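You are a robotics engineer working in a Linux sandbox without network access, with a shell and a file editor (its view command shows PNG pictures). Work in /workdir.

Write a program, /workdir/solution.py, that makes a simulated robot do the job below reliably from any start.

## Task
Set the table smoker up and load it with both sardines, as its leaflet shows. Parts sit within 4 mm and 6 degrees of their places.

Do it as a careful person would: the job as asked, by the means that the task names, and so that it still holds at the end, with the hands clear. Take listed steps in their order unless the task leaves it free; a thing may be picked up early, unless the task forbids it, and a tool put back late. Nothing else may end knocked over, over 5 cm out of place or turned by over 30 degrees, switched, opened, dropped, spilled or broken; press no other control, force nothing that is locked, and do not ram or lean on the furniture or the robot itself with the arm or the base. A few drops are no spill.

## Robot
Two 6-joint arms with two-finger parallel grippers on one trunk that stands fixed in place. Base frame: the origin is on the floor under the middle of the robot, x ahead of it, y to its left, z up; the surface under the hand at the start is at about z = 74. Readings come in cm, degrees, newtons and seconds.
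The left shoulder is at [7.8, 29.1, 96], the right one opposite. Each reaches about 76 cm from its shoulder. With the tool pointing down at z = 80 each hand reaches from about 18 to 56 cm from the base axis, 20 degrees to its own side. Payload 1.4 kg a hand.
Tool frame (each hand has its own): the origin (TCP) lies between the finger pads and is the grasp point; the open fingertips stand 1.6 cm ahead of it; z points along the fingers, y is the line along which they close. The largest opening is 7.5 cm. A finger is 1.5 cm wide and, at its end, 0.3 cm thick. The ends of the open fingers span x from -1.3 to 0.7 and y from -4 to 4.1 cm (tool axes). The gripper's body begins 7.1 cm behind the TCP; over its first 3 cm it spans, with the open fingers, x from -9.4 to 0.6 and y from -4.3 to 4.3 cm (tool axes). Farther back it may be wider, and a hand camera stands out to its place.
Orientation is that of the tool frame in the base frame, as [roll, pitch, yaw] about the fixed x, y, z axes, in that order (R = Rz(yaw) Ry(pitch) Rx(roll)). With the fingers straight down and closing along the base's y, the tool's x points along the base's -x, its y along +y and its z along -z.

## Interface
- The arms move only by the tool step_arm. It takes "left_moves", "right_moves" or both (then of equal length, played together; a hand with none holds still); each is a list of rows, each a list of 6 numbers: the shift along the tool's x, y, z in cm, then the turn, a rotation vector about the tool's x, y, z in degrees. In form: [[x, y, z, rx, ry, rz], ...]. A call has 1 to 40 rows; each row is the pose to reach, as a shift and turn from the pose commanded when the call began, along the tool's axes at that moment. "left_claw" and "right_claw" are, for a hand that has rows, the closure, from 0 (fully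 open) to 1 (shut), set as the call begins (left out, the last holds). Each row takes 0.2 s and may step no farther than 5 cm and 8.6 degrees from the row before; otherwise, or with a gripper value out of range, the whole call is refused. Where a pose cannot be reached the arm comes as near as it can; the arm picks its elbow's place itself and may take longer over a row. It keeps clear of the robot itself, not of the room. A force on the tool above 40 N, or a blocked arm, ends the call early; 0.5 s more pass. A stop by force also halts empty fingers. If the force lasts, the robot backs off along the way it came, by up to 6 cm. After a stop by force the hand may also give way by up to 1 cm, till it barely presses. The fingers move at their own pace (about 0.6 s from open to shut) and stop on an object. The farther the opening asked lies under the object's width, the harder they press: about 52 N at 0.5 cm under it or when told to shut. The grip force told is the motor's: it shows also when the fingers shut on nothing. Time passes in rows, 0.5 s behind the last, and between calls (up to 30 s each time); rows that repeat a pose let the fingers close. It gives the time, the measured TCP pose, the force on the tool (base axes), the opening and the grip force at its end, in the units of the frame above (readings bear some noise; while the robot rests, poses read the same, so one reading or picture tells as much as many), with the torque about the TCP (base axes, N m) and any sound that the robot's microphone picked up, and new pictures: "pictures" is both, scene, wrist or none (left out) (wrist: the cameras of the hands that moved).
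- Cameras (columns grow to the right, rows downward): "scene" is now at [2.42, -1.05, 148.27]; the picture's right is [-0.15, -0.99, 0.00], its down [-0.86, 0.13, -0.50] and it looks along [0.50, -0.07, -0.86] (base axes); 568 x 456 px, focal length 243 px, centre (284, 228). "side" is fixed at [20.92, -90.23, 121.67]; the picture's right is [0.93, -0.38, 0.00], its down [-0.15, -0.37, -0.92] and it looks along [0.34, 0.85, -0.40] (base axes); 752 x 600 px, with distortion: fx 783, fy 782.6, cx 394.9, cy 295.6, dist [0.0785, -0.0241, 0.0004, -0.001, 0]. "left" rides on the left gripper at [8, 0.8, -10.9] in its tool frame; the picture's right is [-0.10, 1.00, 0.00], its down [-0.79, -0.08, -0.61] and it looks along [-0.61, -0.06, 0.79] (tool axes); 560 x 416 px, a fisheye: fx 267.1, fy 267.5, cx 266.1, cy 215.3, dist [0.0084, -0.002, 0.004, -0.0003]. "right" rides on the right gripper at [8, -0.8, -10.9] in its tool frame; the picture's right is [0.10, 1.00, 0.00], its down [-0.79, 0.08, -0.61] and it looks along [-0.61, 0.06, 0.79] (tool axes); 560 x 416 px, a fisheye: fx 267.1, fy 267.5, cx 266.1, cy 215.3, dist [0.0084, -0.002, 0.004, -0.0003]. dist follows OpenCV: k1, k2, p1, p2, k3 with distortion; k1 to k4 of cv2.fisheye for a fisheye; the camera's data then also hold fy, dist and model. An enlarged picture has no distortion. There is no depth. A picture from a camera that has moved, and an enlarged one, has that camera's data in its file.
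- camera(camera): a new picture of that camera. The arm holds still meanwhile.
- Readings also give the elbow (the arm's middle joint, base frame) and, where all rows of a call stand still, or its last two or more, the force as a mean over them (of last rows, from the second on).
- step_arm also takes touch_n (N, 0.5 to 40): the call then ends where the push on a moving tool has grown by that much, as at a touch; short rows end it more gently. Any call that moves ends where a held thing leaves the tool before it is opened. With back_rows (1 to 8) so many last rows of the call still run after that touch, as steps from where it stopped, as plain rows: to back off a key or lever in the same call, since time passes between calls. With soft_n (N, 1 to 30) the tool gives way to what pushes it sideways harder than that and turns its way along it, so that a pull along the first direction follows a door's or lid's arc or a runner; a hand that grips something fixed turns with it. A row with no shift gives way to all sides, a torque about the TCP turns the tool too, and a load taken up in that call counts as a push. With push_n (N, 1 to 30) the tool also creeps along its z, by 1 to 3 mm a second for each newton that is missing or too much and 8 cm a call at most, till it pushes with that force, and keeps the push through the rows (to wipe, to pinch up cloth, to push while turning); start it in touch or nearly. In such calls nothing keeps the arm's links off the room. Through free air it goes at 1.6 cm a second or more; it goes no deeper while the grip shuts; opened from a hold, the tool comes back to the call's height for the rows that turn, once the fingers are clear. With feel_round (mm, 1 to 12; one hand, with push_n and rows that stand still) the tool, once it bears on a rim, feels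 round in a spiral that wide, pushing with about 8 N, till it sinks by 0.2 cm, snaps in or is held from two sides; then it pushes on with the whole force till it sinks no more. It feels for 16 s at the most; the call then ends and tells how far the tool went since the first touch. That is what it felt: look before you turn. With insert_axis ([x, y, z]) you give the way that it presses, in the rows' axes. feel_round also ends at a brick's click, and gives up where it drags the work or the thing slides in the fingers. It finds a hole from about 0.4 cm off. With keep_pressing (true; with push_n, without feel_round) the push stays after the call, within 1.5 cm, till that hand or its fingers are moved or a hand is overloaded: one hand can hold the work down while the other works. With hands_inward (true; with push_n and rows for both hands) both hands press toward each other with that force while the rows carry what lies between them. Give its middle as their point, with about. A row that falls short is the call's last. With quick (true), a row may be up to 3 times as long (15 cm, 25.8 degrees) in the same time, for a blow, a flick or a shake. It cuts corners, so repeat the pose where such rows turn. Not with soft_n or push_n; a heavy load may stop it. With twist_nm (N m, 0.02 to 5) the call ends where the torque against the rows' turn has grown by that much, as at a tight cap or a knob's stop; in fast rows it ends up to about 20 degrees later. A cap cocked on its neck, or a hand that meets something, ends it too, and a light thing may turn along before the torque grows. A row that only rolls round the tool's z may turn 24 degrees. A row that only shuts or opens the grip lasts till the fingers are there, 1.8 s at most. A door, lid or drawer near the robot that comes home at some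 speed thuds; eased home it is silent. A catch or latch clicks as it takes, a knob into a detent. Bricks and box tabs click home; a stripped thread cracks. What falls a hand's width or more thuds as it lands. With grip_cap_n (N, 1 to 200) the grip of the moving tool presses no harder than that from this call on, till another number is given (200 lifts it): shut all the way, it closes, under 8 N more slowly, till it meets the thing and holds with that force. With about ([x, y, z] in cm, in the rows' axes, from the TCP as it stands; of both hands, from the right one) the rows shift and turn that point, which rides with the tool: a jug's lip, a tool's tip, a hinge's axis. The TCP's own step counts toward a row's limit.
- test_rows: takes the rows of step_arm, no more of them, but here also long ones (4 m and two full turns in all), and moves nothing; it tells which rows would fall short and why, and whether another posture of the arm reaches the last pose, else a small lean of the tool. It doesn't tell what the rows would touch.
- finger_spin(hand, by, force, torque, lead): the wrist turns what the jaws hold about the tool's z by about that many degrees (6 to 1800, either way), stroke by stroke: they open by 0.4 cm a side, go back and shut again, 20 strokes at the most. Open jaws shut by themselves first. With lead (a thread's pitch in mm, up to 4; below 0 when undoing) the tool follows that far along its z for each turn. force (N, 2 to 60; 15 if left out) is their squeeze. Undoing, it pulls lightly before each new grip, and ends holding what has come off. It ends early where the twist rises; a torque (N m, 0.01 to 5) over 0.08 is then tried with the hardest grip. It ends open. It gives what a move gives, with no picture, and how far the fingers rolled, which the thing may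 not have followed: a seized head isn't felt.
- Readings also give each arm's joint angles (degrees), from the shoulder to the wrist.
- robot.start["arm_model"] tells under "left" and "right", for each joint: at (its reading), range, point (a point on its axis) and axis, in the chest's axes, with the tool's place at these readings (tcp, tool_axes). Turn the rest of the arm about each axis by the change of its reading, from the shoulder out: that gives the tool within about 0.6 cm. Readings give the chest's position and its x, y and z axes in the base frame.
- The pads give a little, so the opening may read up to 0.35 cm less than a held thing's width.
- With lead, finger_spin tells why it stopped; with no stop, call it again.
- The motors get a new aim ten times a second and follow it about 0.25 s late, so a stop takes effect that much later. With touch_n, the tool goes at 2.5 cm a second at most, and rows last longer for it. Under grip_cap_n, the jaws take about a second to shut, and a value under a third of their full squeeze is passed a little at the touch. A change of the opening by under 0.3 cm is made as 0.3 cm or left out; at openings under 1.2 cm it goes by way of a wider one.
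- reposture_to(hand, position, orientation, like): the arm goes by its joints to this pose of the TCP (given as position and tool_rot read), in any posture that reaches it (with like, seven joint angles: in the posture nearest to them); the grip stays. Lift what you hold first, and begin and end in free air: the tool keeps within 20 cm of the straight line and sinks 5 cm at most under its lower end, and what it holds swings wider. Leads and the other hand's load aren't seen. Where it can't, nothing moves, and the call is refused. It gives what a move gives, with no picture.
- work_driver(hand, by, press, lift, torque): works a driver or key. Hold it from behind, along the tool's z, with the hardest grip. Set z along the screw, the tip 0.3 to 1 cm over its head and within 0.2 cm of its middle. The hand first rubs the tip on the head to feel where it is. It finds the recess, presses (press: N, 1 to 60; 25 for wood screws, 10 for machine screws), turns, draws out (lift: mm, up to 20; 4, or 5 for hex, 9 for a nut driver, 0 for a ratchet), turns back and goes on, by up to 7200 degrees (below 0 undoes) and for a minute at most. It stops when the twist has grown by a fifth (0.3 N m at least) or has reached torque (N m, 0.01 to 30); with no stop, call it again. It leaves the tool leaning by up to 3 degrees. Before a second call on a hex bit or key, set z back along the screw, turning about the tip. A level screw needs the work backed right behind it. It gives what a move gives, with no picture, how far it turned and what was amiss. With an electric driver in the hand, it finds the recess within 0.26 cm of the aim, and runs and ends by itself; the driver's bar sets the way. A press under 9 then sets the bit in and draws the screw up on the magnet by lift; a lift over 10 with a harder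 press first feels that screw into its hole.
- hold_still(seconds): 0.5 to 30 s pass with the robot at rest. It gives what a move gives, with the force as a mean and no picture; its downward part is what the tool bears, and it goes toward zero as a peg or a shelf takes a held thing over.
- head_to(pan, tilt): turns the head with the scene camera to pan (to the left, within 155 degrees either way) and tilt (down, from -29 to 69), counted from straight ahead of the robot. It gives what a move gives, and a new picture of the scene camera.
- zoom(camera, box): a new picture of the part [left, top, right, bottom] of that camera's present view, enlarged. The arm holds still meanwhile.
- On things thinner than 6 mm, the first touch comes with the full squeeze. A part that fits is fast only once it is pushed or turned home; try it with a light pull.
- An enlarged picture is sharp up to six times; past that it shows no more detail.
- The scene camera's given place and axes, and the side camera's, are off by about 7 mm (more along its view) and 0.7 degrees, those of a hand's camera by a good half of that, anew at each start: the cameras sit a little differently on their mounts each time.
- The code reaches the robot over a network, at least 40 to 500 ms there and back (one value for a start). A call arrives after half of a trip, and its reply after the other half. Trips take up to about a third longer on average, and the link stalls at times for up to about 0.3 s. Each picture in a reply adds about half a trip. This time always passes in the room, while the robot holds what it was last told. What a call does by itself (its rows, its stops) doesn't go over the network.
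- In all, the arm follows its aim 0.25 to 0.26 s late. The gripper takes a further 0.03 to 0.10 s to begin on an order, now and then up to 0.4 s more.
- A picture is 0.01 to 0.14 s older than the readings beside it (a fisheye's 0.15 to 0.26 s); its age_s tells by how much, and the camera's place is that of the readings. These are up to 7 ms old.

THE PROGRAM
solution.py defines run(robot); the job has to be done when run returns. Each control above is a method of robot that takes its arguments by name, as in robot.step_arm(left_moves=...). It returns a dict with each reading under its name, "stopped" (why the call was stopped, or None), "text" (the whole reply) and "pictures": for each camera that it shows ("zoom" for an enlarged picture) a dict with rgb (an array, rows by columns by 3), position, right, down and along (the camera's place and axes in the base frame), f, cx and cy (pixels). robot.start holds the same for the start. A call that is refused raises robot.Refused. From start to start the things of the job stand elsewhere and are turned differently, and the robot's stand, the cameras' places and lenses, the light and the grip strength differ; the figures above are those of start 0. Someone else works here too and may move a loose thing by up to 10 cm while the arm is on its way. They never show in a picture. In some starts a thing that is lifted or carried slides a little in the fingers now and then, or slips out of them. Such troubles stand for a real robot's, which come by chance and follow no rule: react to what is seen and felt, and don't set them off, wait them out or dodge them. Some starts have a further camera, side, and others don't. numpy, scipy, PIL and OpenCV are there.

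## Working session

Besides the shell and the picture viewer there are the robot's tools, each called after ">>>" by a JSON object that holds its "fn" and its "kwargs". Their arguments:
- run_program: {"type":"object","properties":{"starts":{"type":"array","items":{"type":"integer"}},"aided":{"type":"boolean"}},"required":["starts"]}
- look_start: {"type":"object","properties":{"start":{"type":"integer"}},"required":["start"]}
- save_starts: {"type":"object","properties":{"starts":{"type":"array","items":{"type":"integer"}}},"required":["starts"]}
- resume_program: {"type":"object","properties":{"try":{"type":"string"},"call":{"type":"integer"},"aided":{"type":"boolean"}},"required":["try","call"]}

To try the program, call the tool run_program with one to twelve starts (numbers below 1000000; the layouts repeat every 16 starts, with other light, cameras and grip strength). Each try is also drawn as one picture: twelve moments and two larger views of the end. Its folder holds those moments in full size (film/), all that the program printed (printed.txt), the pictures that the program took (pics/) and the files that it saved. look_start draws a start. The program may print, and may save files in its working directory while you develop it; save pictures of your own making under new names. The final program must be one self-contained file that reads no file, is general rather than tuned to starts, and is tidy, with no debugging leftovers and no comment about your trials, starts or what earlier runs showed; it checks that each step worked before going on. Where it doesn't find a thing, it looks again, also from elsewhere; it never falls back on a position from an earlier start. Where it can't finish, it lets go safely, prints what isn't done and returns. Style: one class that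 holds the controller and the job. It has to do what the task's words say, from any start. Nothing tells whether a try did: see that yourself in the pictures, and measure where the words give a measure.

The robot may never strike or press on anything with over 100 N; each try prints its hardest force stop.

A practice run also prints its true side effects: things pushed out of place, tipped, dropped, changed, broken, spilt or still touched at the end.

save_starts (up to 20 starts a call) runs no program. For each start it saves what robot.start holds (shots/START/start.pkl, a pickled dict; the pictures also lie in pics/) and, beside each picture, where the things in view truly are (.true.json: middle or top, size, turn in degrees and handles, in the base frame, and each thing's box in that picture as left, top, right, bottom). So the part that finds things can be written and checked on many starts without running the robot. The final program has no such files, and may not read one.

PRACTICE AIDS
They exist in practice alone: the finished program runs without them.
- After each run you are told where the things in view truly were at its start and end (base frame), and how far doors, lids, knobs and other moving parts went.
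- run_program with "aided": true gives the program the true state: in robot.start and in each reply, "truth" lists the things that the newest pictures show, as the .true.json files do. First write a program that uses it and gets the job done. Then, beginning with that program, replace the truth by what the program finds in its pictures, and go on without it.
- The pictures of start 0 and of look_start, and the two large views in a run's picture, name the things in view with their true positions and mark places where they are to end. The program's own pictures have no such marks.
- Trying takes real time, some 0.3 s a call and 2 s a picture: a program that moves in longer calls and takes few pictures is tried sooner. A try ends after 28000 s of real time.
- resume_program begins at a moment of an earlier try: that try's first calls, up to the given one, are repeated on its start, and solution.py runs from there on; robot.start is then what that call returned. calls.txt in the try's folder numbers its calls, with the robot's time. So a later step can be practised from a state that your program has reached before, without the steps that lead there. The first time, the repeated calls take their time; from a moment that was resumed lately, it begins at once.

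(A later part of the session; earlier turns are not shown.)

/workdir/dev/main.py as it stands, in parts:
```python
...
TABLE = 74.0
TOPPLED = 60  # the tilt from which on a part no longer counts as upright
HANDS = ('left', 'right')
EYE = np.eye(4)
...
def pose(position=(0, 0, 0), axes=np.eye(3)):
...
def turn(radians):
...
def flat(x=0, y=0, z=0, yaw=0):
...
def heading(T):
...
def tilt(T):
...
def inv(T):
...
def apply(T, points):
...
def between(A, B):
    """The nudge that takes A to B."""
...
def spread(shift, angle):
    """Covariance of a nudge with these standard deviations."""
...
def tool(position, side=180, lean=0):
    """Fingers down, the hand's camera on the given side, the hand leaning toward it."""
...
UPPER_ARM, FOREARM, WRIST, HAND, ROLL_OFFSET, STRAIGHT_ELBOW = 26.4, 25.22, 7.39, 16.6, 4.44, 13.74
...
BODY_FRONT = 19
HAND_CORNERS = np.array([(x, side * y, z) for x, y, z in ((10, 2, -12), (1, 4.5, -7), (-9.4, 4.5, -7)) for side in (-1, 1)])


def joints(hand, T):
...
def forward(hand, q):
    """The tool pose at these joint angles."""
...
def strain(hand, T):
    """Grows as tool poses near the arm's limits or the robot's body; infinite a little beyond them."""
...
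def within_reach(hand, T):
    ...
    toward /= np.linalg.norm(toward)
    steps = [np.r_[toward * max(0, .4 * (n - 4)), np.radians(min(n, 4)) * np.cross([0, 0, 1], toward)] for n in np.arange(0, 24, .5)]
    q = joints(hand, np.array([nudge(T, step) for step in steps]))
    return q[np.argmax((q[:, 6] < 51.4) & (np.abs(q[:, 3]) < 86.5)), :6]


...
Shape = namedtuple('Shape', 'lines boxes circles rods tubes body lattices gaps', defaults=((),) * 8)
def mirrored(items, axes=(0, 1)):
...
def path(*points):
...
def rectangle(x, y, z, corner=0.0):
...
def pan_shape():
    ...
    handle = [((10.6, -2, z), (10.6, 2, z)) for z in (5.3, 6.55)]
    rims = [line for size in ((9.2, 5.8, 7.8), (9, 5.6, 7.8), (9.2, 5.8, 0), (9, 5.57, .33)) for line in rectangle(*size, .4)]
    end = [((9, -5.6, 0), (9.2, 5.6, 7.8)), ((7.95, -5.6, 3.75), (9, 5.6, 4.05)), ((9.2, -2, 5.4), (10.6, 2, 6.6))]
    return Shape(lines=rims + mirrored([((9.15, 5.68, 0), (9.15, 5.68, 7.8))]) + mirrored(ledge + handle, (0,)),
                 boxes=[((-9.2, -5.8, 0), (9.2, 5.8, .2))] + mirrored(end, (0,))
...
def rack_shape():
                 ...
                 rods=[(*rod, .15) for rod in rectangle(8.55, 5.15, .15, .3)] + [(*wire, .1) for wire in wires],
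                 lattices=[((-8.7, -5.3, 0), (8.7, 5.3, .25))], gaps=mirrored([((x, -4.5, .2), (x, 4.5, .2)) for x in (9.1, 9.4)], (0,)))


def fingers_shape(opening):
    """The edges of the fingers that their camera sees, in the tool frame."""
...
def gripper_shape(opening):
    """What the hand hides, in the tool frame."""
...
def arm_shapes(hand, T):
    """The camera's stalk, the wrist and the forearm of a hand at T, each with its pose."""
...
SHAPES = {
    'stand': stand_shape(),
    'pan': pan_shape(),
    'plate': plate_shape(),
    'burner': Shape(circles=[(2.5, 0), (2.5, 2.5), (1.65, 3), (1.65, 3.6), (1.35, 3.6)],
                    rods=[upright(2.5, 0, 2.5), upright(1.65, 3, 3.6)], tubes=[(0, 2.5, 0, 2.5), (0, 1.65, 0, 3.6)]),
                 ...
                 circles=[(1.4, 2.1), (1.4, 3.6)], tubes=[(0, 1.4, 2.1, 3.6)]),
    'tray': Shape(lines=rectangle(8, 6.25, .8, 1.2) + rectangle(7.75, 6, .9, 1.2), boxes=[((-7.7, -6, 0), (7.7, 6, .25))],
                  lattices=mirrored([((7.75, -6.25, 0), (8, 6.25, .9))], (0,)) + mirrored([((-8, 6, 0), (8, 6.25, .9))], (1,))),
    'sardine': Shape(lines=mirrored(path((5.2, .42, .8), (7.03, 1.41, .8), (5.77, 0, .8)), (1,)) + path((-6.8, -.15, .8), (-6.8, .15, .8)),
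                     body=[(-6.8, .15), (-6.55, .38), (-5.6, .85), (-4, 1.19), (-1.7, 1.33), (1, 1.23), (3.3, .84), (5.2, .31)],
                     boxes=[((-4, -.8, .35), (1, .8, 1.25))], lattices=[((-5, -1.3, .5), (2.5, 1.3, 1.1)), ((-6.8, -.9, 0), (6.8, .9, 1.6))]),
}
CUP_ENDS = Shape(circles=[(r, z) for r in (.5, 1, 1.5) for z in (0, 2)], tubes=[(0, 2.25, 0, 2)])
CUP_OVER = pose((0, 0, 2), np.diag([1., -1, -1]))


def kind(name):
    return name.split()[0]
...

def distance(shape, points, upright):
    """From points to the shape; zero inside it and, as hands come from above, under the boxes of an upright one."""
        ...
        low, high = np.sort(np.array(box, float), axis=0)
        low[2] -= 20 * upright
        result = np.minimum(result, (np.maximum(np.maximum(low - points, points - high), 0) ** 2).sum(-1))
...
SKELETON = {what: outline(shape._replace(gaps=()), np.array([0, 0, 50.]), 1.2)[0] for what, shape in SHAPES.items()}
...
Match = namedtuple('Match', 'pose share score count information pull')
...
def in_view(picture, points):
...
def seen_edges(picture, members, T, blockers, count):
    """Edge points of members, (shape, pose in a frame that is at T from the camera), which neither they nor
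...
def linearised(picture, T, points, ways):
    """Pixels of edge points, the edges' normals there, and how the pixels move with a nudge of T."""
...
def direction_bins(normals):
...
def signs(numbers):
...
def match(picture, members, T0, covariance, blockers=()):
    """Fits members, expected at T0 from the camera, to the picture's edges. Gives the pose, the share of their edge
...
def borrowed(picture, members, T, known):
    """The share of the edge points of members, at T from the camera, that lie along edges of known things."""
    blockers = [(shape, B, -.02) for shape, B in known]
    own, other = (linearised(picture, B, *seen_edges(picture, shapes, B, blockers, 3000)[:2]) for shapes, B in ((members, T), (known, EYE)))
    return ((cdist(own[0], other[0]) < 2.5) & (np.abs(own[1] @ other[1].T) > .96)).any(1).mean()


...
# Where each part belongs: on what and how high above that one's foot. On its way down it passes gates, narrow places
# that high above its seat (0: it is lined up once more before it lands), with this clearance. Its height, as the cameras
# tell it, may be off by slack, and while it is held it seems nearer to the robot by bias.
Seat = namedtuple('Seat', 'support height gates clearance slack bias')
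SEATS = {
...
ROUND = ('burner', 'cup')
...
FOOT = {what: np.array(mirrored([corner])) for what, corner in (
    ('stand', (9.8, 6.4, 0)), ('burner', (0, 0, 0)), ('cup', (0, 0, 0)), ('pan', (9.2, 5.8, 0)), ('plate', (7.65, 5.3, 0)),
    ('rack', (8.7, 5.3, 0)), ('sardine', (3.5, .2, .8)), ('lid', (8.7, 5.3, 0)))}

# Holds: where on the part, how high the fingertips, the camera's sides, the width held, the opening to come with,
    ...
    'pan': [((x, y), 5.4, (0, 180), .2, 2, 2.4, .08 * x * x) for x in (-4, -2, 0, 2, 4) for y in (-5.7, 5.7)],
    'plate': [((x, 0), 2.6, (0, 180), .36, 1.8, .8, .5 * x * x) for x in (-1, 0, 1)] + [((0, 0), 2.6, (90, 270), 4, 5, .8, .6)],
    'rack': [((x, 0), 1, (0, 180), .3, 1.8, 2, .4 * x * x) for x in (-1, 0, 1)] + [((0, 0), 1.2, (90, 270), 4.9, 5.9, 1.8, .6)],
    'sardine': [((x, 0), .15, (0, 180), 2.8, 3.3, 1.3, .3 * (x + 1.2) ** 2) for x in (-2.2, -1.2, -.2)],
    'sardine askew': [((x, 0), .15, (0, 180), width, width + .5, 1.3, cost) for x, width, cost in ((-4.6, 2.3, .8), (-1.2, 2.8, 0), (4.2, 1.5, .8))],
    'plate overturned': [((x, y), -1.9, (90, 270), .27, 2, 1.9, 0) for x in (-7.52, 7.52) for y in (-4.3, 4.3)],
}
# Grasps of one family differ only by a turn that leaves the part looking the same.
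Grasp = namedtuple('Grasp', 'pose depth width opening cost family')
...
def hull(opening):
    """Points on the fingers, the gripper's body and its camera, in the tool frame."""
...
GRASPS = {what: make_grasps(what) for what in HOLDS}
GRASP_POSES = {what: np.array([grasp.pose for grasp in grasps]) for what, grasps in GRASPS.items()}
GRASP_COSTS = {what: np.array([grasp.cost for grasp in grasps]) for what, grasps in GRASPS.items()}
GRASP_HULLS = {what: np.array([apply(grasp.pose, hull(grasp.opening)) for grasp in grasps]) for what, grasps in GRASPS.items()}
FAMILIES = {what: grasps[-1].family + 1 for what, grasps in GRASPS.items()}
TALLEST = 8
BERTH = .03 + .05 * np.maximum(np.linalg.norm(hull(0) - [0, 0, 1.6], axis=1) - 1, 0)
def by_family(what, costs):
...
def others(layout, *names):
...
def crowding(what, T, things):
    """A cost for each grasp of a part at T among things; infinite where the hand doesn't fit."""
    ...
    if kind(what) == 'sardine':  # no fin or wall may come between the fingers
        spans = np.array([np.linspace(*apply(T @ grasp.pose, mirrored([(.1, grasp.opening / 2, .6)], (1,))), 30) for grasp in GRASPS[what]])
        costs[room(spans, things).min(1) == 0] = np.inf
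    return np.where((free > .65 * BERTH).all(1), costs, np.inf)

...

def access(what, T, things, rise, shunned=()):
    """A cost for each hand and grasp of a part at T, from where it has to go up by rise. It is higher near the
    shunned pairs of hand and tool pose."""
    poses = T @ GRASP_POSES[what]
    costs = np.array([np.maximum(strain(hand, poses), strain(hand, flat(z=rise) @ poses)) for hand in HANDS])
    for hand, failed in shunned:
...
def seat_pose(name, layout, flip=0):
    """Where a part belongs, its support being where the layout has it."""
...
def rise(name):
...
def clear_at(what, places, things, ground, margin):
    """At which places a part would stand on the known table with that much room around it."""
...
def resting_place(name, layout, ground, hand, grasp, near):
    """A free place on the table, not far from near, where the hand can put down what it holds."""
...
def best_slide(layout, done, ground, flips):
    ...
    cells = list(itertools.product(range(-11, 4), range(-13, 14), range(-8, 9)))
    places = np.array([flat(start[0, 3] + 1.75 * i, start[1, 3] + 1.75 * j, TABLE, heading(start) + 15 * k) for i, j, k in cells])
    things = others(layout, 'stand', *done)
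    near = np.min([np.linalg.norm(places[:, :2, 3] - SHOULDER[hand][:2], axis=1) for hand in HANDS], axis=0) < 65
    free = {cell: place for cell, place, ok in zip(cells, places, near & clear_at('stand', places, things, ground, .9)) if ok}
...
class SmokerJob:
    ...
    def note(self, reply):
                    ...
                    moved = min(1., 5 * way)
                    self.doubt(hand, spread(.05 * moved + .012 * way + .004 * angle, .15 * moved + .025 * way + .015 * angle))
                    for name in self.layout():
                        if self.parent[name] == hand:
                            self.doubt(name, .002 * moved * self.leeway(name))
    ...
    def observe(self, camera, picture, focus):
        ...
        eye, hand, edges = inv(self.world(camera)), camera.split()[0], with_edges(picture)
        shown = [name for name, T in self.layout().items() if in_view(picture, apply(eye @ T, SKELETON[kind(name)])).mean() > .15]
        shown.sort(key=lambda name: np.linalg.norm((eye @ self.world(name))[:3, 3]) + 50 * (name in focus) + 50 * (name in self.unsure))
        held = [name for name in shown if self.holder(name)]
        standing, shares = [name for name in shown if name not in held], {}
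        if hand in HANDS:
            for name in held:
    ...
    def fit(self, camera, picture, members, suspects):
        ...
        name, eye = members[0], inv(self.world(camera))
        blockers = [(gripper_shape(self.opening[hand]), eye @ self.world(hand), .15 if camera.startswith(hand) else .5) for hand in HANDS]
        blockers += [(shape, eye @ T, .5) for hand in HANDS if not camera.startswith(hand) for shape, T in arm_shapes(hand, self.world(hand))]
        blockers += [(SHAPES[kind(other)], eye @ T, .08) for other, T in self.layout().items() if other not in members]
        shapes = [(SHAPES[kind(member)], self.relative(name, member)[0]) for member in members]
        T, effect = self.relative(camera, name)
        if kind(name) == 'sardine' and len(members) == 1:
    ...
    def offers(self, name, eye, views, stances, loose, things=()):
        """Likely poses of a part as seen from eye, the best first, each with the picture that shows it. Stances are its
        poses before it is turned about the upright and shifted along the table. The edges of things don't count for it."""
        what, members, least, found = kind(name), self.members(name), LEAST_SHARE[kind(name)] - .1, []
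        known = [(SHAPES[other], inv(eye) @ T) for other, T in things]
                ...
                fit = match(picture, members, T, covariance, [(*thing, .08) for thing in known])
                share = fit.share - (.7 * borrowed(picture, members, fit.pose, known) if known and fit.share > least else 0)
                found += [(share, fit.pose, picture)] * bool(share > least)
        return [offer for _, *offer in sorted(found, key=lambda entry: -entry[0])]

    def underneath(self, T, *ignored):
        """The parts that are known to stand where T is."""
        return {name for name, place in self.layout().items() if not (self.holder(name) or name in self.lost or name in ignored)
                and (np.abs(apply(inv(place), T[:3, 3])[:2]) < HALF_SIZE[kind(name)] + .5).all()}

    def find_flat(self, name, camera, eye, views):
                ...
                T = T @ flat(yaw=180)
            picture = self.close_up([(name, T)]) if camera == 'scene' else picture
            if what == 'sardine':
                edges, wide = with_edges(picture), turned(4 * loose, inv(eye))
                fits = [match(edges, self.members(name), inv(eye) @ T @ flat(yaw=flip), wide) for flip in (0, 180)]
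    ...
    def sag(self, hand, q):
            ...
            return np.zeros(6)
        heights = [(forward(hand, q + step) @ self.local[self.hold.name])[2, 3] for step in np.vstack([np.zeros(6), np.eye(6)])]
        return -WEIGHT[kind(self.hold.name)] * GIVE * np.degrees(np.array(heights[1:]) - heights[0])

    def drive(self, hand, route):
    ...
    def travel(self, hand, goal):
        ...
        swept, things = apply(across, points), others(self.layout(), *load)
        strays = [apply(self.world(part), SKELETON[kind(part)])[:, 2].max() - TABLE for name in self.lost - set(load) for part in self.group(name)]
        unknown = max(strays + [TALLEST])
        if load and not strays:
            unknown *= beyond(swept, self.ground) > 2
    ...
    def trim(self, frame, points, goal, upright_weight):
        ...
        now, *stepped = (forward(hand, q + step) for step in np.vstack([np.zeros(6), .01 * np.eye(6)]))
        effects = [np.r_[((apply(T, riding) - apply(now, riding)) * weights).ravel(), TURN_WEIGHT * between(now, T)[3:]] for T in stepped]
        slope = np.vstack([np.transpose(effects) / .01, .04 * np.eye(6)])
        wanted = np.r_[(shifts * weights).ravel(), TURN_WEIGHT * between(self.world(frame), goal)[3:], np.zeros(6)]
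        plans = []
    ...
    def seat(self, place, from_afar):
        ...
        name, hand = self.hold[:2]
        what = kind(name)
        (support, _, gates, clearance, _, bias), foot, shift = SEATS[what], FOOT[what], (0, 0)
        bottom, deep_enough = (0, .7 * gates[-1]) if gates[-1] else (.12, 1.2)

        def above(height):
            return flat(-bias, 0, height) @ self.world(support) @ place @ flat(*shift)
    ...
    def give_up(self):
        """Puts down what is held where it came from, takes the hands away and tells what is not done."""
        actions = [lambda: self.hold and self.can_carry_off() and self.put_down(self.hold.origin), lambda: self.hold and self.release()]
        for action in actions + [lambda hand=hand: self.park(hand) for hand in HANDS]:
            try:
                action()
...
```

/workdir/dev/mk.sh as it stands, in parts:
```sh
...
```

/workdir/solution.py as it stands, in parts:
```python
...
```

```bash
cd /workdir; cp dev/main.py /tmp/main_pre_tidy.py; cat > dev/_e.py <<'E'
import glob
R={}
def r(f,n,text,upto=None): R[(f,n)]=(upto or n,text.strip('\n').split('\n'))
r(1,89,'''
HAND_CORNERS = np.array([(x, side * y, z) for x, y, z in ((10, 2, -12), (1, 4.5, -7), (-9.4, 4.5, -7))
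                         for side in (-1, 1)])''')
r(1,141,'''
    steps = [np.r_[toward * max(0, .4 * (n - 4)), np.radians(min(n, 4)) * np.cross([0, 0, 1], toward)]
             for n in np.arange(0, 24, .5)]''')
r(2,6,'''
# should see none. Boxes and tubes (inner radius, outer radius, z0, z1) hide what is behind them; lattices hide other
# parts only.''')
r(2,50,'''
    rims = [line for size in ((9.2, 5.8, 7.8), (9, 5.6, 7.8), (9.2, 5.8, 0), (9, 5.57, .33))
            for line in rectangle(*size, .4)]''')
r(2,71,'''
                 lattices=[((-8.7, -5.3, 0), (8.7, 5.3, .25))],
                 gaps=mirrored([((x, -4.5, .2), (x, 4.5, .2)) for x in (9.1, 9.4)], (0,)))''')
r(2,84,'''
    sections = ((0, 1.6, -2, .5), (-1.5, 0, -3.4, .8), (-3, -1.5, -5, 1.4), (-6, -3, -9.4, 2.4))
    finger = [((back, y, z0), (1, y + thick, z1)) for z0, z1, back, thick in sections]
    body = [((-9.4, -4.5, -9), (1, 4.5, -5.5)), ((-7.3, -2.9, -17), (-1.5, 2.9, -7))]
    return Shape(boxes=mirrored(finger, (1,)) + body)''',86)
r(2,92,'''
    pitched = pose(axes=turn(np.radians([0, shoulder + elbow + wrist, 0])))
    link = flat(*apply(T, [-ROLL_OFFSET, 0, -HAND]), swing) @ pitched
    forearm = link @ pose((0, 0, -WRIST), turn(np.radians([0, -wrist, 0])))''')
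r(2,95,'''
            (Shape(boxes=[((-3.3, -2.3, -25), (1.5, 2.3, 2))]), forearm)]''')
r(2,111,'''
    'tray': Shape(lines=rectangle(8, 6.25, .8, 1.2) + rectangle(7.75, 6, .9, 1.2),
                  boxes=[((-7.7, -6, 0), (7.7, 6, .25))],
                  lattices=mirrored([((7.75, -6.25, 0), (8, 6.25, .9))], (0,))
                  + mirrored([((-8, 6, 0), (8, 6.25, .9))], (1,))),
    'sardine': Shape(lines=mirrored(path((5.2, .42, .8), (7.03, 1.41, .8), (5.77, 0, .8)), (1,))
                     + path((-6.8, -.15, .8), (-6.8, .15, .8)),
                     body=[(-6.8, .15), (-6.55, .38), (-5.6, .85), (-4, 1.19), (-1.7, 1.33), (1, 1.23), (3.3, .84),
                           (5.2, .31)],
                     boxes=[((-4, -.8, .35), (1, .8, 1.25))],
                     lattices=[((-5, -1.3, .5), (2.5, 1.3, 1.1)), ((-6.8, -.9, 0), (6.8, .9, 1.6))]),''',115)
r(2,126,'''
    """Points along the shape's edges as seen from eye, their directions, and their edges' numbers (gaps: below 0)."""''')
r(2,134,'''
            flank = r / far * toward + side * np.sqrt(1 - (r / far) ** 2) * np.cross(axis, toward)
            lines.append(ends + r / far * flank)''')
r(2,138,'''
            grazing = np.arccos(np.clip((r + np.gradient(r, x) * (eye[0] - x)) / np.hypot(y, z), -.8, .8))
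            a = np.arctan2(z, y) + side * grazing''')
r(2,163,'''
        a = (boxes[:, 0] - grow - points[:, None]) / ray[:, None]
        b = (boxes[:, 1] + grow - points[:, None]) / ray[:, None]''')
r(3,89,'''
    turning = np.cross((placed - T[:3, 3])[:, None], slope)
    return pixels, np.c_[-along[:, 1], along[:, 0]], np.concatenate([slope, turning], -1)''')
r(3,121,'''
            stride = np.linalg.cholesky(np.linalg.inv(2 * np.eye(6) + stiffness / blur ** 2))
            steps = random.standard_normal((tries, 6)) @ stride.T
            parents = pool[(random.random(tries) ** 2 * len(pool)).astype(int)]
            pool = np.vstack([pool, parents + steps * random.uniform(.3, 1.2, (tries, 1))])
        x, y = (np.clip(pixels[:, i] + (pool - best) @ slope[:, i].T + .5, 0, size - 1).astype(int)
                for i, size in enumerate((width, height)))''',123)
r(3,125,'''
        nearest = picture['nearest'].ravel()[(direction_bins(normals) * height + y) * width + x]
        score = gain[nearest] @ signs(numbers) / len(points)''')
r(3,151,'''
    points that met an edge, a finer score, and the evidence on the nudge from T0: an information matrix and vector."""''')
r(3,164,'''
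        trust = weight * (numbers >= 0) / variance / (1 + offset ** 2 / (4 * variance)) ** 2
        weighted = across.T * trust / (2 + size[edge] / 4)''')
r(3,168,'''
    score = np.mean(signs(numbers) / (1 + offset ** 2))
    return Match(T, met.sum() / max(len(met), 1), score, len(met), information, pull)''')
r(3,174,'''
    own, other = (linearised(picture, B, *seen_edges(picture, shapes, B, blockers, 3000)[:2])
                  for shapes, B in ((members, T), (known, EYE)))''')
r(4,6,'''
# that high above its seat (0: it is lined up once more before it lands), with this clearance. Its height, as the
# cameras tell it, may be off by slack, and while it is held it seems nearer to the robot by bias.''',7)
r(4,23,'''
    ('stand', (9.8, 6.4, 0)), ('burner', (0, 0, 0)), ('cup', (0, 0, 0)), ('pan', (9.2, 5.8, 0)),
    ('plate', (7.65, 5.3, 0)), ('rack', (8.7, 5.3, 0)), ('sardine', (3.5, .2, .8)), ('lid', (8.7, 5.3, 0)))}''',24)
r(4,35,'''
    'plate': [((x, 0), 2.6, (0, 180), .36, 1.8, .8, .5 * x * x) for x in (-1, 0, 1)]
    + [((0, 0), 2.6, (90, 270), 4, 5, .8, .6)],
    'rack': [((x, 0), 1, (0, 180), .3, 1.8, 2, .4 * x * x) for x in (-1, 0, 1)]
    + [((0, 0), 1.2, (90, 270), 4.9, 5.9, 1.8, .6)],''',36)
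r(4,38,'''
    'sardine askew': [((x, 0), .15, (0, 180), width, width + .5, 1.3, cost)
                      for x, width, cost in ((-4.6, 2.3, .8), (-1.2, 2.8, 0), (4.2, 1.5, .8))],''')
r(4,53,'''
            axes = turn([np.radians(roll), 0, 0]) @ tool((0, 0, 0), side + skew, lean)[:3, :3]
            wide = opening + .04 * abs(skew)''')
r(4,56,'''
            same = () if what in ROUND else (x, y, side)
            if same and kind(what) != 'sardine':
                same = min(same, (-x, -y, (side + 180) % 360))
            grasps.append(Grasp(over @ pose((*place[:2], tips - lowest), axes), depth, width, wide,
                                cost + ((lean - 10) ** 2 + skew ** 2 + 3 * roll ** 2) / 900,
                                families.setdefault((same, lean), len(families))))''',58)
r(4,77,'''
GRASP_HULLS = {what: np.array([apply(grasp.pose, hull(grasp.opening)) for grasp in grasps])
               for what, grasps in GRASPS.items()}''')
r(4,98,'''
        spans = np.array([np.linspace(*apply(T @ grasp.pose, mirrored([(.1, grasp.opening / 2, .6)], (1,))), 30)
                          for grasp in GRASPS[what]])''')
r(4,130,'''
        poses = places[near, None] @ GRASP_POSES[what][usable]
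        costs[np.ix_(near, [h], usable)] = (strain(hand, poses) + crowded[usable])[:, None]''')
r(4,182,'''
    spots = itertools.product(np.arange(24, 64, 2.), np.arange(-40, 41, 2.), yaws)
    places = np.array([flat(x, y, TABLE, yaw) for x, y, yaw in spots])''')
r(4,225,'''
    rolled = [tipped(what, roll) for roll in (0, 20, 40, 60, 85, 155, 175)]
    return rolled + [tipped(what, 0, pitch) for pitch in (18, 36)]''')
r(4,254,'''
    if what == 'plate':
        slants = {58: 1, 180: 4.5}
    else:
        slants = {25: 1.2, 42: 2.1, 90: 4.5} if tilt(layout[name]) > TOPPLED else {80: 0, 0: 4.5}''')
r(4,288,'''
        what = kind(name)
        goals = [seat_pose(name, layout, flip) for flip in (flips if what == 'sardine' else [0])]
        things = others(layout, name, *built) if len(stands) > 1 else others(layout, name)
        pick = by_family(what, access(what, layout[name], things, 3)).min(-1)''',289)
r(4,311,'''
    places = np.array([flat(start[0, 3] + 1.75 * i, start[1, 3] + 1.75 * j, TABLE, heading(start) + 15 * k)
                       for i, j, k in cells])''')
r(4,314,'''
    usable = near & clear_at('stand', places, things, ground, .9)
    free = {cell: place for cell, place, ok in zip(cells, places, usable) if ok}''')
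r(5,129,'''
                axes = Rotation.from_euler('xyz', reply[hand + '_tool_rot'], degrees=True).as_matrix()
                T = pose(reply[hand + '_position'], axes)''')
r(5,134,'''
                    self.doubt(hand, spread(.05 * moved + .012 * way + .004 * angle,
                                            .15 * moved + .025 * way + .015 * angle))''')
r(5,145,'''
        shown = [name for name, T in self.layout().items()
                 if in_view(picture, apply(eye @ T, SKELETON[kind(name)])).mean() > .15]
        shown.sort(key=lambda name: np.linalg.norm((eye @ self.world(name))[:3, 3])
                   + 50 * (name in focus) + 50 * (name in self.unsure))''',146)
r(5,180,'''
        blockers = [(gripper_shape(self.opening[hand]), eye @ self.world(hand), .15 if camera.startswith(hand) else .5)
                    for hand in HANDS]
        blockers += [(shape, eye @ T, .5) for hand in HANDS if not camera.startswith(hand)
                     for shape, T in arm_shapes(hand, self.world(hand))]''',181)
r(5,193,'''
            effects = {frame: effect[:, self.slot[frame]] for frame in suspects}
            leeway = sum(effects[frame] @ self.leeway(frame) @ effects[frame].T for frame in suspects)''')
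r(5,197,'''
                    better = looser.score * min(1, looser.count / found.count) > found.score + margin
                    if better and looser.share > .9 * least:''')
r(5,202,'''
            floor = spread((.03, .03, .3), .25) if camera == 'scene' else spread(.02, .12)
            floor = spread(.12, .5) if len(members) > 1 else floor''')
r(5,209,'''
        """On its side, the cup's frame points to its top; standing, it points up even if the cup is upside down."""''')
r(5,218,'''
        fingers = [(fingers_shape(self.opening[hand]), EYE)]
        found = match(picture, fingers, self.relative(camera, hand)[0], self.uncertainty(camera, hand))''')
r(5,269,'''
        members = [(SHAPES[kind(part)], self.relative(name, part)[0]) for part in self.group(name)]
        return members or [(SHAPES[kind(name)], EYE)]''')
r(5,272,'''
        """Likely poses of a part as seen from eye, the best first, each with the picture that shows it. Stances are
        its poses before it is turned about the upright and shifted along the table. Edges of things don't count."""''',273)
r(5,283,'''
                share = fit.share
                if known and share > least:
                    share -= .7 * borrowed(picture, members, fit.pose, known)''')
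r(5,289,'''
        return {name for name, place in self.layout().items()
                if not (self.holder(name) or name in self.lost or name in ignored)''')
r(5,303,'''
            place = T[:2, 3] + (eye[:2, 3] - T[:2, 3]) * (level - T[2, 3]) / (eye[2, 3] - T[2, 3])
            T = flat(*place, level, heading(T))''')
r(5,324,'''
            stances = [flat(z=level) @ T for level in levels for T in tumbles(kind(name))]
            self.find_near(name, camera, eye, views, stances, 26)''')
r(5,331,'''
        views = [view for view in views if np.diff(view[-1])[::2].min() > 2]
        for seen, picture in self.offers(name, eye, views, stances, loose, things):''')
r(5,334,'''
                picture = self.close_up([(name, T)]) if camera == 'scene' else picture
                if self.confirm(name, camera, picture, T, loose, True):''')
r(5,363,'''
        heights = [(forward(hand, q + step) @ self.local[self.hold.name])[2, 3]
                   for step in np.vstack([np.zeros(6), np.eye(6)])]''')
r(5,368,'''
        friction; both are learnt from where the moves end. A long lead is eased off at the end, as friction holds."""''')
r(5,427,'''
        carried = [apply(inv(start) @ self.world(name), SKELETON[kind(name)]) for name in load]
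        points = np.vstack([hull(self.opening[hand])] + carried)''')
r(5,430,'''
        strays = [apply(self.world(part), SKELETON[kind(part)])[:, 2].max() - TABLE
                  for name in self.lost - set(load) for part in self.group(name)]''')
r(5,445,'''
            position = PARKED[hand][:3, 3].tolist()
            orientation = Rotation.from_matrix(PARKED[hand][:3, :3]).as_euler('xyz', degrees=True).tolist()
            self.note(self.robot.reposture_to(hand=hand, position=position, orientation=orientation))''',446)
r(5,453,'''
    def is_near(self, frame, points, goal, sideways, height=np.inf):
        shifts = self.miss(frame, points, goal)
        level = abs(shifts[:, 2].mean()) < height and np.ptp(shifts[:, 2]) < 2.6 * height
        return np.linalg.norm(shifts[:, :2], axis=1).max() < sideways and level''',455)
r(5,458,'''
        """Shifts points of a hand or its load toward goal by a small step, turning only the joints that are worth
        their stiction. Tells whether the points followed."""''',459)
r(5,464,'''
        effects = [np.r_[((apply(T, riding) - apply(now, riding)) * weights).ravel(), TURN_WEIGHT * between(now, T)[3:]]
                   for T in stepped]''')
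r(5,472,'''
                excess = (np.abs(np.clip(q + step, *(JOINT_RANGE + [[1.5], [-1.5]])) - q - step)[used] ** 2).sum()
                sticking = .5 * ((slope * STICTION)[:, used] ** 2).sum()
                plans.append((((slope @ step - wanted) ** 2).sum() + sticking + excess, step))''',473)
r(5,503,'''
        """Lowers points of a hand or its load bit by bit to above(level), keeping them in line. Contact ends it."""''')
r(5,586,'''
        """Looks at the load and at what it is to stand on. A small load, easily hidden, is told by its width."""''')
r(5,688,'''
        from_below = grasp.pose[2, 2] > .3
        away = -self.world(hand)[:3, 2] if from_below else np.array([0, 0, 1])''')
r(5,746,'''
        on_rack = what == 'sardine' and 'rack' in self.underneath(layout[name])
        if on_rack and crowding(what, layout[name], others(layout, name)).min() == np.inf:''')
r(5,756,'''
        may_arrange = name == 'pan' or name == 'burner' and plan.cost > 2
        if from_afar and self.parent[name] is None and may_arrange and self.arrange():''')
r(5,835,'''
            grasp = grasp._replace(pose=inv(self.local[name]))
            self.put_down(resting_place(name, self.layout(), self.ground, hand, grasp, origin))''')
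r(5,846,'''
                wire_mistaken = name == 'rack' and name not in self.unsure and self.offset(name)[0] > .5
                if wire_mistaken:
                    seat = inv(self.world(support)) @ self.nearest_seat(name)
                    self.put(name, support, seat, spread((.2, .2, .02), (.1, .1, 1)))''',847)
r(5,859,'''
        is_flat = tilt(self.local[name]) < 4.5 if kind(name) in ROUND else np.ptp(heights) < .55
        if is_flat and abs(heights.mean()) < slack:''')
r(5,868,'''
        actions = [lambda: self.hold and self.can_carry_off() and self.put_down(self.hold.origin),
                   lambda: self.hold and self.release()]''')
for f in range(1,6):
    p=glob.glob(f'/workdir/src/p{f}_*.py')[0]
    L=open(p.replace('/src/','/src_bak12/')).read().split('\n')
    for (g,n),(m,t) in sorted(R.items(),reverse=True):
        if g==f: L[n-1:m]=t
    s='\n'.join(L)
    if f==2:
        s=s.replace('def distance(shape, points, upright):','def distance(shape, points, is_upright):').replace('20 * upright','20 * is_upright')
    if f==4:
        s=s.replace('def access(what, T, things, rise, shunned','def access(what, T, things, lift, shunned').replace('go up by rise.','go up by lift.').replace('flat(z=rise) @ poses','flat(z=lift) @ poses')
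    open(p,'w').write(s)
E
python3 dev/_e.py; sh dev/mk.sh; awk 'length>120{print NR": "$0}' dev/main.py; grep -n "upright=" dev/main.py dev/tracer.py
python3 - <<'E'
import ast,difflib
a=ast.unparse(ast.parse(open('/tmp/main_pre_tidy.py').read())).split('\n')
b=ast.unparse(ast.parse(open('/workdir/dev/main.py').read())).split('\n')
n=0
for l in difflib.unified_diff(a,b,n=0,lineterm=''):
    if l[0]=='-' and not l.startswith('---'): print(l.strip()[:70]); n+=1
print(n)
E
```

```text
-    finger = [((back, y, z0), (1, y + thick, z1)) for z0, z1, back, t
-    return Shape(boxes=mirrored(finger, (1,)) + [((-9.4, -4.5, -9), (
-    link = flat(*apply(T, [-ROLL_OFFSET, 0, -HAND]), swing) @ pose(ax
-    return [(Shape(boxes=[((0, -0.5, -12.5), (9.5, 0.5, -11))]), T), 
-    """Points along the shape's edges as seen from eye, their directi
-            lines.append(ends + r / far * (r / far * toward + side * 
-            a = np.arctan2(z, y) + side * np.arccos(np.clip((r + np.g
-        a, b = ((boxes[:, 0] - grow - points[:, None]) / ray[:, None]
-def distance(shape, points, upright):
-        low[2] -= 20 * upright
-    return (pixels, np.c_[-along[:, 1], along[:, 0]], np.concatenate(
-            steps = random.standard_normal((tries, 6)) @ np.linalg.ch
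-            pool = np.vstack([pool, pool[(random.random(tries) ** 2 *
-        score = gain[picture['nearest'].ravel()[(direction_bins(norma
-    points that met an edge, a finer score, and the evidence on the n
-        weighted = across.T * weight * (numbers >= 0) / variance / (1
-    return Match(T, met.sum() / max(len(met), 1), np.mean(signs(numbe
-            axes, wide = (turn([np.radians(roll), 0, 0]) @ tool((0, 0
-            same = (x, y, side) if kind(what) == 'sardine' else () if
-def access(what, T, things, rise, shunned=()):
-    """A cost for each hand and grasp of a part at T, from where it h
-    costs = np.array([np.maximum(strain(hand, poses), strain(hand, fl
-        costs[np.ix_(near, [h], usable)] = (strain(hand, places[near,
-    places = np.array([flat(x, y, TABLE, yaw) for x in np.arange(24, 
-    return [tipped(what, roll) for roll in (0, 20, 40, 60, 85, 155, 1
-    slants = {58: 1, 180: 4.5} if what == 'plate' else {25: 1.2, 42: 
-        what, goals = (kind(name), [seat_pose(name, layout, flip) for
-        pick = by_family(what, access(what, layout[name], others(layo
-    free = {cell: place for cell, place, ok in zip(cells, places, nea
-                T = pose(reply[hand + '_position'], Rotation.from_eul
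-            leeway = sum((effect[:, self.slot[frame]] @ self.leeway(f
-                    if looser.score * min(1, looser.count / found.cou
-            floor = spread(0.12, 0.5) if len(members) > 1 else spread
-        """On its side, the cup's frame is turned to point to its top
-        found = match(picture, [(fingers_shape(self.opening[hand]), E
-        return [(SHAPES[kind(part)], self.relative(name, part)[0]) fo
-        """Likely poses of a part as seen from eye, the best first, e
-        poses before it is turned about the upright and shifted along
-                share = fit.share - (0.7 * borrowed(picture, members,
-            T = flat(*T[:2, 3] + (eye[:2, 3] - T[:2, 3]) * (level - T
-            self.find_near(name, camera, eye, views, [flat(z=level) @
-        for seen, picture in self.offers(name, eye, [view for view in
-                if self.confirm(name, camera, self.close_up([(name, T
-        friction, and both are learnt from where the moves end. A lon
-        points = np.vstack([hull(self.opening[hand])] + [apply(inv(st
-            orientation = Rotation.from_matrix(PARKED[hand][:3, :3]).
-            self.note(self.robot.reposture_to(hand=hand, position=PAR
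-    def is_near(self, frame, points, goal, sideways, upright=np.inf):
-        return np.linalg.norm(shifts[:, :2], axis=1).max() < sideways
-        """Shifts points of a hand or its load toward goal by a small
-        Tells whether they followed."""
-                beyond = (np.abs(np.clip(q + step, *JOINT_RANGE + [[1
-                plans.append((((slope @ step - wanted) ** 2).sum() + 
-        """Lowers points of a hand or its load bit by bit to above(le
-        """Looks at the load and at what it is to stand on. A small l
-        away = -self.world(hand)[:3, 2] if grasp.pose[2, 2] > 0.3 els
-        if what == 'sardine' and 'rack' in self.underneath(layout[nam
-        if from_afar and self.parent[name] is None and (name == 'pan'
-            self.put_down(resting_place(name, self.layout(), self.gro
-                if name == 'rack' and name not in self.unsure and (se
-                    self.put(name, support, inv(self.world(support)) 
-        if (tilt(self.local[name]) < 4.5 if kind(name) in ROUND else 
62
```

```bash
cd /workdir; diff /tmp/main_pre_tidy.py dev/main.py | grep -c '^<'; python3 - <<'E'
# lines removed that were not over-long: check they were meant
import difflib
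a=open('/tmp/main_pre_tidy.py').read().split('\n'); b=open('/workdir/dev/main.py').read().split('\n')
for l in difflib.unified_diff(a,b,n=0,lineterm=''):
    if l[0]=='-' and not l.startswith('---') and len(l)<=121: print(l)
E
sed -n 1,40p dev/replay.py; sed -n 1,30p dev/t_flip2.py
```

```text
96
-    finger = [((back, y, z0), (1, y + thick, z1))
-def distance(shape, points, upright):
-        low[2] -= 20 * upright
-# tell it, may be off by slack, and while it is held it seems nearer to the robot by bias.
-    ('rack', (8.7, 5.3, 0)), ('sardine', (3.5, .2, .8)), ('lid', (8.7, 5.3, 0)))}
-def access(what, T, things, rise, shunned=()):
-    """A cost for each hand and grasp of a part at T, from where it has to go up by rise. It is higher near the
-    costs = np.array([np.maximum(strain(hand, poses), strain(hand, flat(z=rise) @ poses)) for hand in HANDS])
-        """Likely poses of a part as seen from eye, the best first, each with the picture that shows it. Stances are its
-            orientation = Rotation.from_matrix(PARKED[hand][:3, :3]).as_euler('xyz', degrees=True)
-    def is_near(self, frame, points, goal, sideways, upright=np.inf):
-        Tells whether they followed."""
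-                beyond = (np.abs(np.clip(q + step, *(JOINT_RANGE + [[1.5], [-1.5]])) - q - step)[used] ** 2).sum()
"""replay.py run [-v] [first last]: runs the estimator over a recorded tape"""
import sys,glob
from tracer import *
def replay(folder,verbose=False,first=0,last=9999,save=None):
    tape,cams=pickle.load(open(folder+'/tape.pkl','rb'))
    class R: start=dict(tape[0][1][0],pictures={h:dict(position=[0,0,0],right=[1,0,0],down=[0,1,0],along=[0,0,1]) for h in HANDS})
    class J(SmokerJob):
        jumps=[]; inobs=False
        def doubt(s,n,c):
            if s.inobs and np.any(c): s.jumps.append(n)
            super().doubt(n,c)
    j=J(R); errs=[]; on=first==0
    for h in HANDS: j.given[h+' camera']=cams[h]
    for op,a,x in tape[6:]:
        if not on:
            if op=='observe' and a[1]>=first:
                for k,v in pickle.loads(pickle.load(open(folder+'/obs/%03d.pkl'%a[1],'rb'))['state']).items(): setattr(j,k,v)
                on=True
            else: continue
        j.unsure=set(x['unsure']); j.lost=set(x.get('lost',())); j.done=x.get('done',j.done)
        if x['given_scene'] is not None: j.given['scene']=x['given_scene']
        for n in set(j.local)-x['known']: del j.local[n]
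        if op=='note': j.note(*a)
        elif op=='put':
            n,par,T,c,old=a
            if old is not None and n in j.local: T=j.relative(par,n)[0]@inv(old)@T
            j.put(n,par,T,c)
        elif op=='observe':
            cam,n,focus,truth=a
            if n>last: break
            p=pickle.load(open(folder+'/obs/%03d.pkl'%n,'rb'))['picture']; p['rgb']=cv2.imdecode(p['rgb'],1)
            j.jumps=[]; j.inobs=True; focus0=focus or ["stand"]; b=j.relative(cam,focus0[0])[0]; sh=j.observe(cam,p,focus); j.inobs=False
            e=rel_error(j,truth,*focus[:2]) if len(focus)>=2 and kind(focus[0]) in SEATS else None
            if e and cam=='scene': errs.append((n,focus[0],e[0]))
            if verbose or j.jumps: print('#%d'%n,cam[0],' '.join('%s%s%.0f'%(k[:3],'*' if k in focus else ' ',100*v*LEAST_SHARE[kind(k)]) for k,v in sh.items() if k in focus or v<.6),'J'*bool(j.jumps),*j.jumps,six(between(b,j.relative(cam,focus0[0])[0])),'err'+f(e[0]) if e else '')
            if save and n in save: save[n]=dict(picture=p,after={k:inv(j.world(cam))@j.world(k) for k in j.local},opening=dict(j.opening))
        else: getattr(j,op)(*a)
    return errs
if __name__=='__main__':
    a=[x for x in sys.argv[1:] if x!='-v']; folder=sorted(glob.glob('/workdir/runs/%s*'%a[0]),key=len)[0]
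from main import *
import pickle,time
np.set_printoptions(linewidth=200,suppress=True,precision=1)
layout,ground=pickle.load(open('/tmp/flip.pkl','rb')); name='plate'
def show(layout):
    t=time.time(); p=righting(name,layout,ground,[])
    if p.cost==np.inf: print('none'); return
    a,b=layout[name]@p.grasp.pose,p.goal@p.grasp.pose
    route=np.array(eased(flat(z=8)@a,flat(z=4)@b,2))
    print('%.1f'%p.cost,p.hand,p.goal[:3,3],'tilt %.0f'%tilt(p.goal),joints(p.hand,a),joints(p.hand,b),'max strain %.1f'%strain(p.hand,route).max(),'%.1f s'%(time.time()-t))
    return p
show(layout)
rng=np.random.default_rng(0); spots=free_places(name,layout,ground)
for k in range(14):
    T=spots[rng.integers(len(spots))]@tipped('plate',rng.choice([170,180,190]))
    print(T[:2,3],round(heading(T)),end=' ')
    p=show({**layout,name:T})
    if p and tilt(p.goal)>100: print('     then',end=' '); show({**layout,name:p.goal})
```

```bash
cd /workdir/dev; cp /tmp/main_pre_tidy.py /tmp/old_main.py; cat > /tmp/cmp.py <<'E'
import sys,pickle,glob,numpy as np,cv2
sys.path[:0]=['/workdir/dev','/tmp']
import main as N, old_main as O
for w in N.GRASPS:
    assert np.allclose(N.GRASP_POSES[w],O.GRASP_POSES[w]) and [g.family for g in N.GRASPS[w]]==[g.family for g in O.GRASPS[w]] and np.allclose(N.GRASP_HULLS[w],O.GRASP_HULLS[w]),w
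layout,ground=pickle.load(open('/tmp/flip.pkl','rb'))
a,b=(M.righting('plate',layout,ground,[]) for M in (N,O)); print(a.cost,b.cost)
for n in (20,60,100,130):
    d=pickle.load(open('/workdir/runs/036_start87/obs/%03d.pkl'%n,'rb')); p=d['picture']; p['rgb']=cv2.imdecode(p['rgb'],1)
    out=[]
    for M in (N,O):
        j=M.SmokerJob.__new__(M.SmokerJob)
        frames=('scene','left','right','left camera','right camera')+M.PARTS
        j.slot={name: slice(6*i,6*i+6) for i,name in enumerate(frames)}
        j.unsure=set(); j.lost=set(); j.done=[]
        for k,v in pickle.loads(d['state']).items(): setattr(j,k,v)
        sh=j.observe(d['camera'],p,d['focus']); out.append((sh,j.covariance,np.array([j.local[k] for k in sorted(j.local)])))
    print(n,d['camera'],out[0][0]==out[1][0],np.abs(out[0][1]-out[1][1]).max(),np.abs(out[0][2]-out[1][2]).max())
    if n==20:
        L=j.layout(); g=N.known_table(L)
        print([M.best_slide(L,[],g,[0,180]).cost for M in (N,O)])
E
OMP_NUM_THREADS=1 python3 /tmp/cmp.py
```

```text
3.9428903172929326 3.9428903172929326
20 right camera True 4.9439619065339e-16 1.3339329640871256e-13
[np.float64(40.005179072568296), np.float64(40.005179072568296)]
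60 right camera True 4.2674197509029455e-16 7.821521208484228e-13
100 right camera True 3.174543961037557e-16 2.7544633240950134e-13
130 right camera True 4.234460004859386e-15 7.860379014346108e-14
```

```bash
cd /workdir; cp dev/main.py solution.py; cp dev/main.py /tmp/main_037.py; grep -n "open(\|pickle\|truth" solution.py
```

```text
(no output)
```

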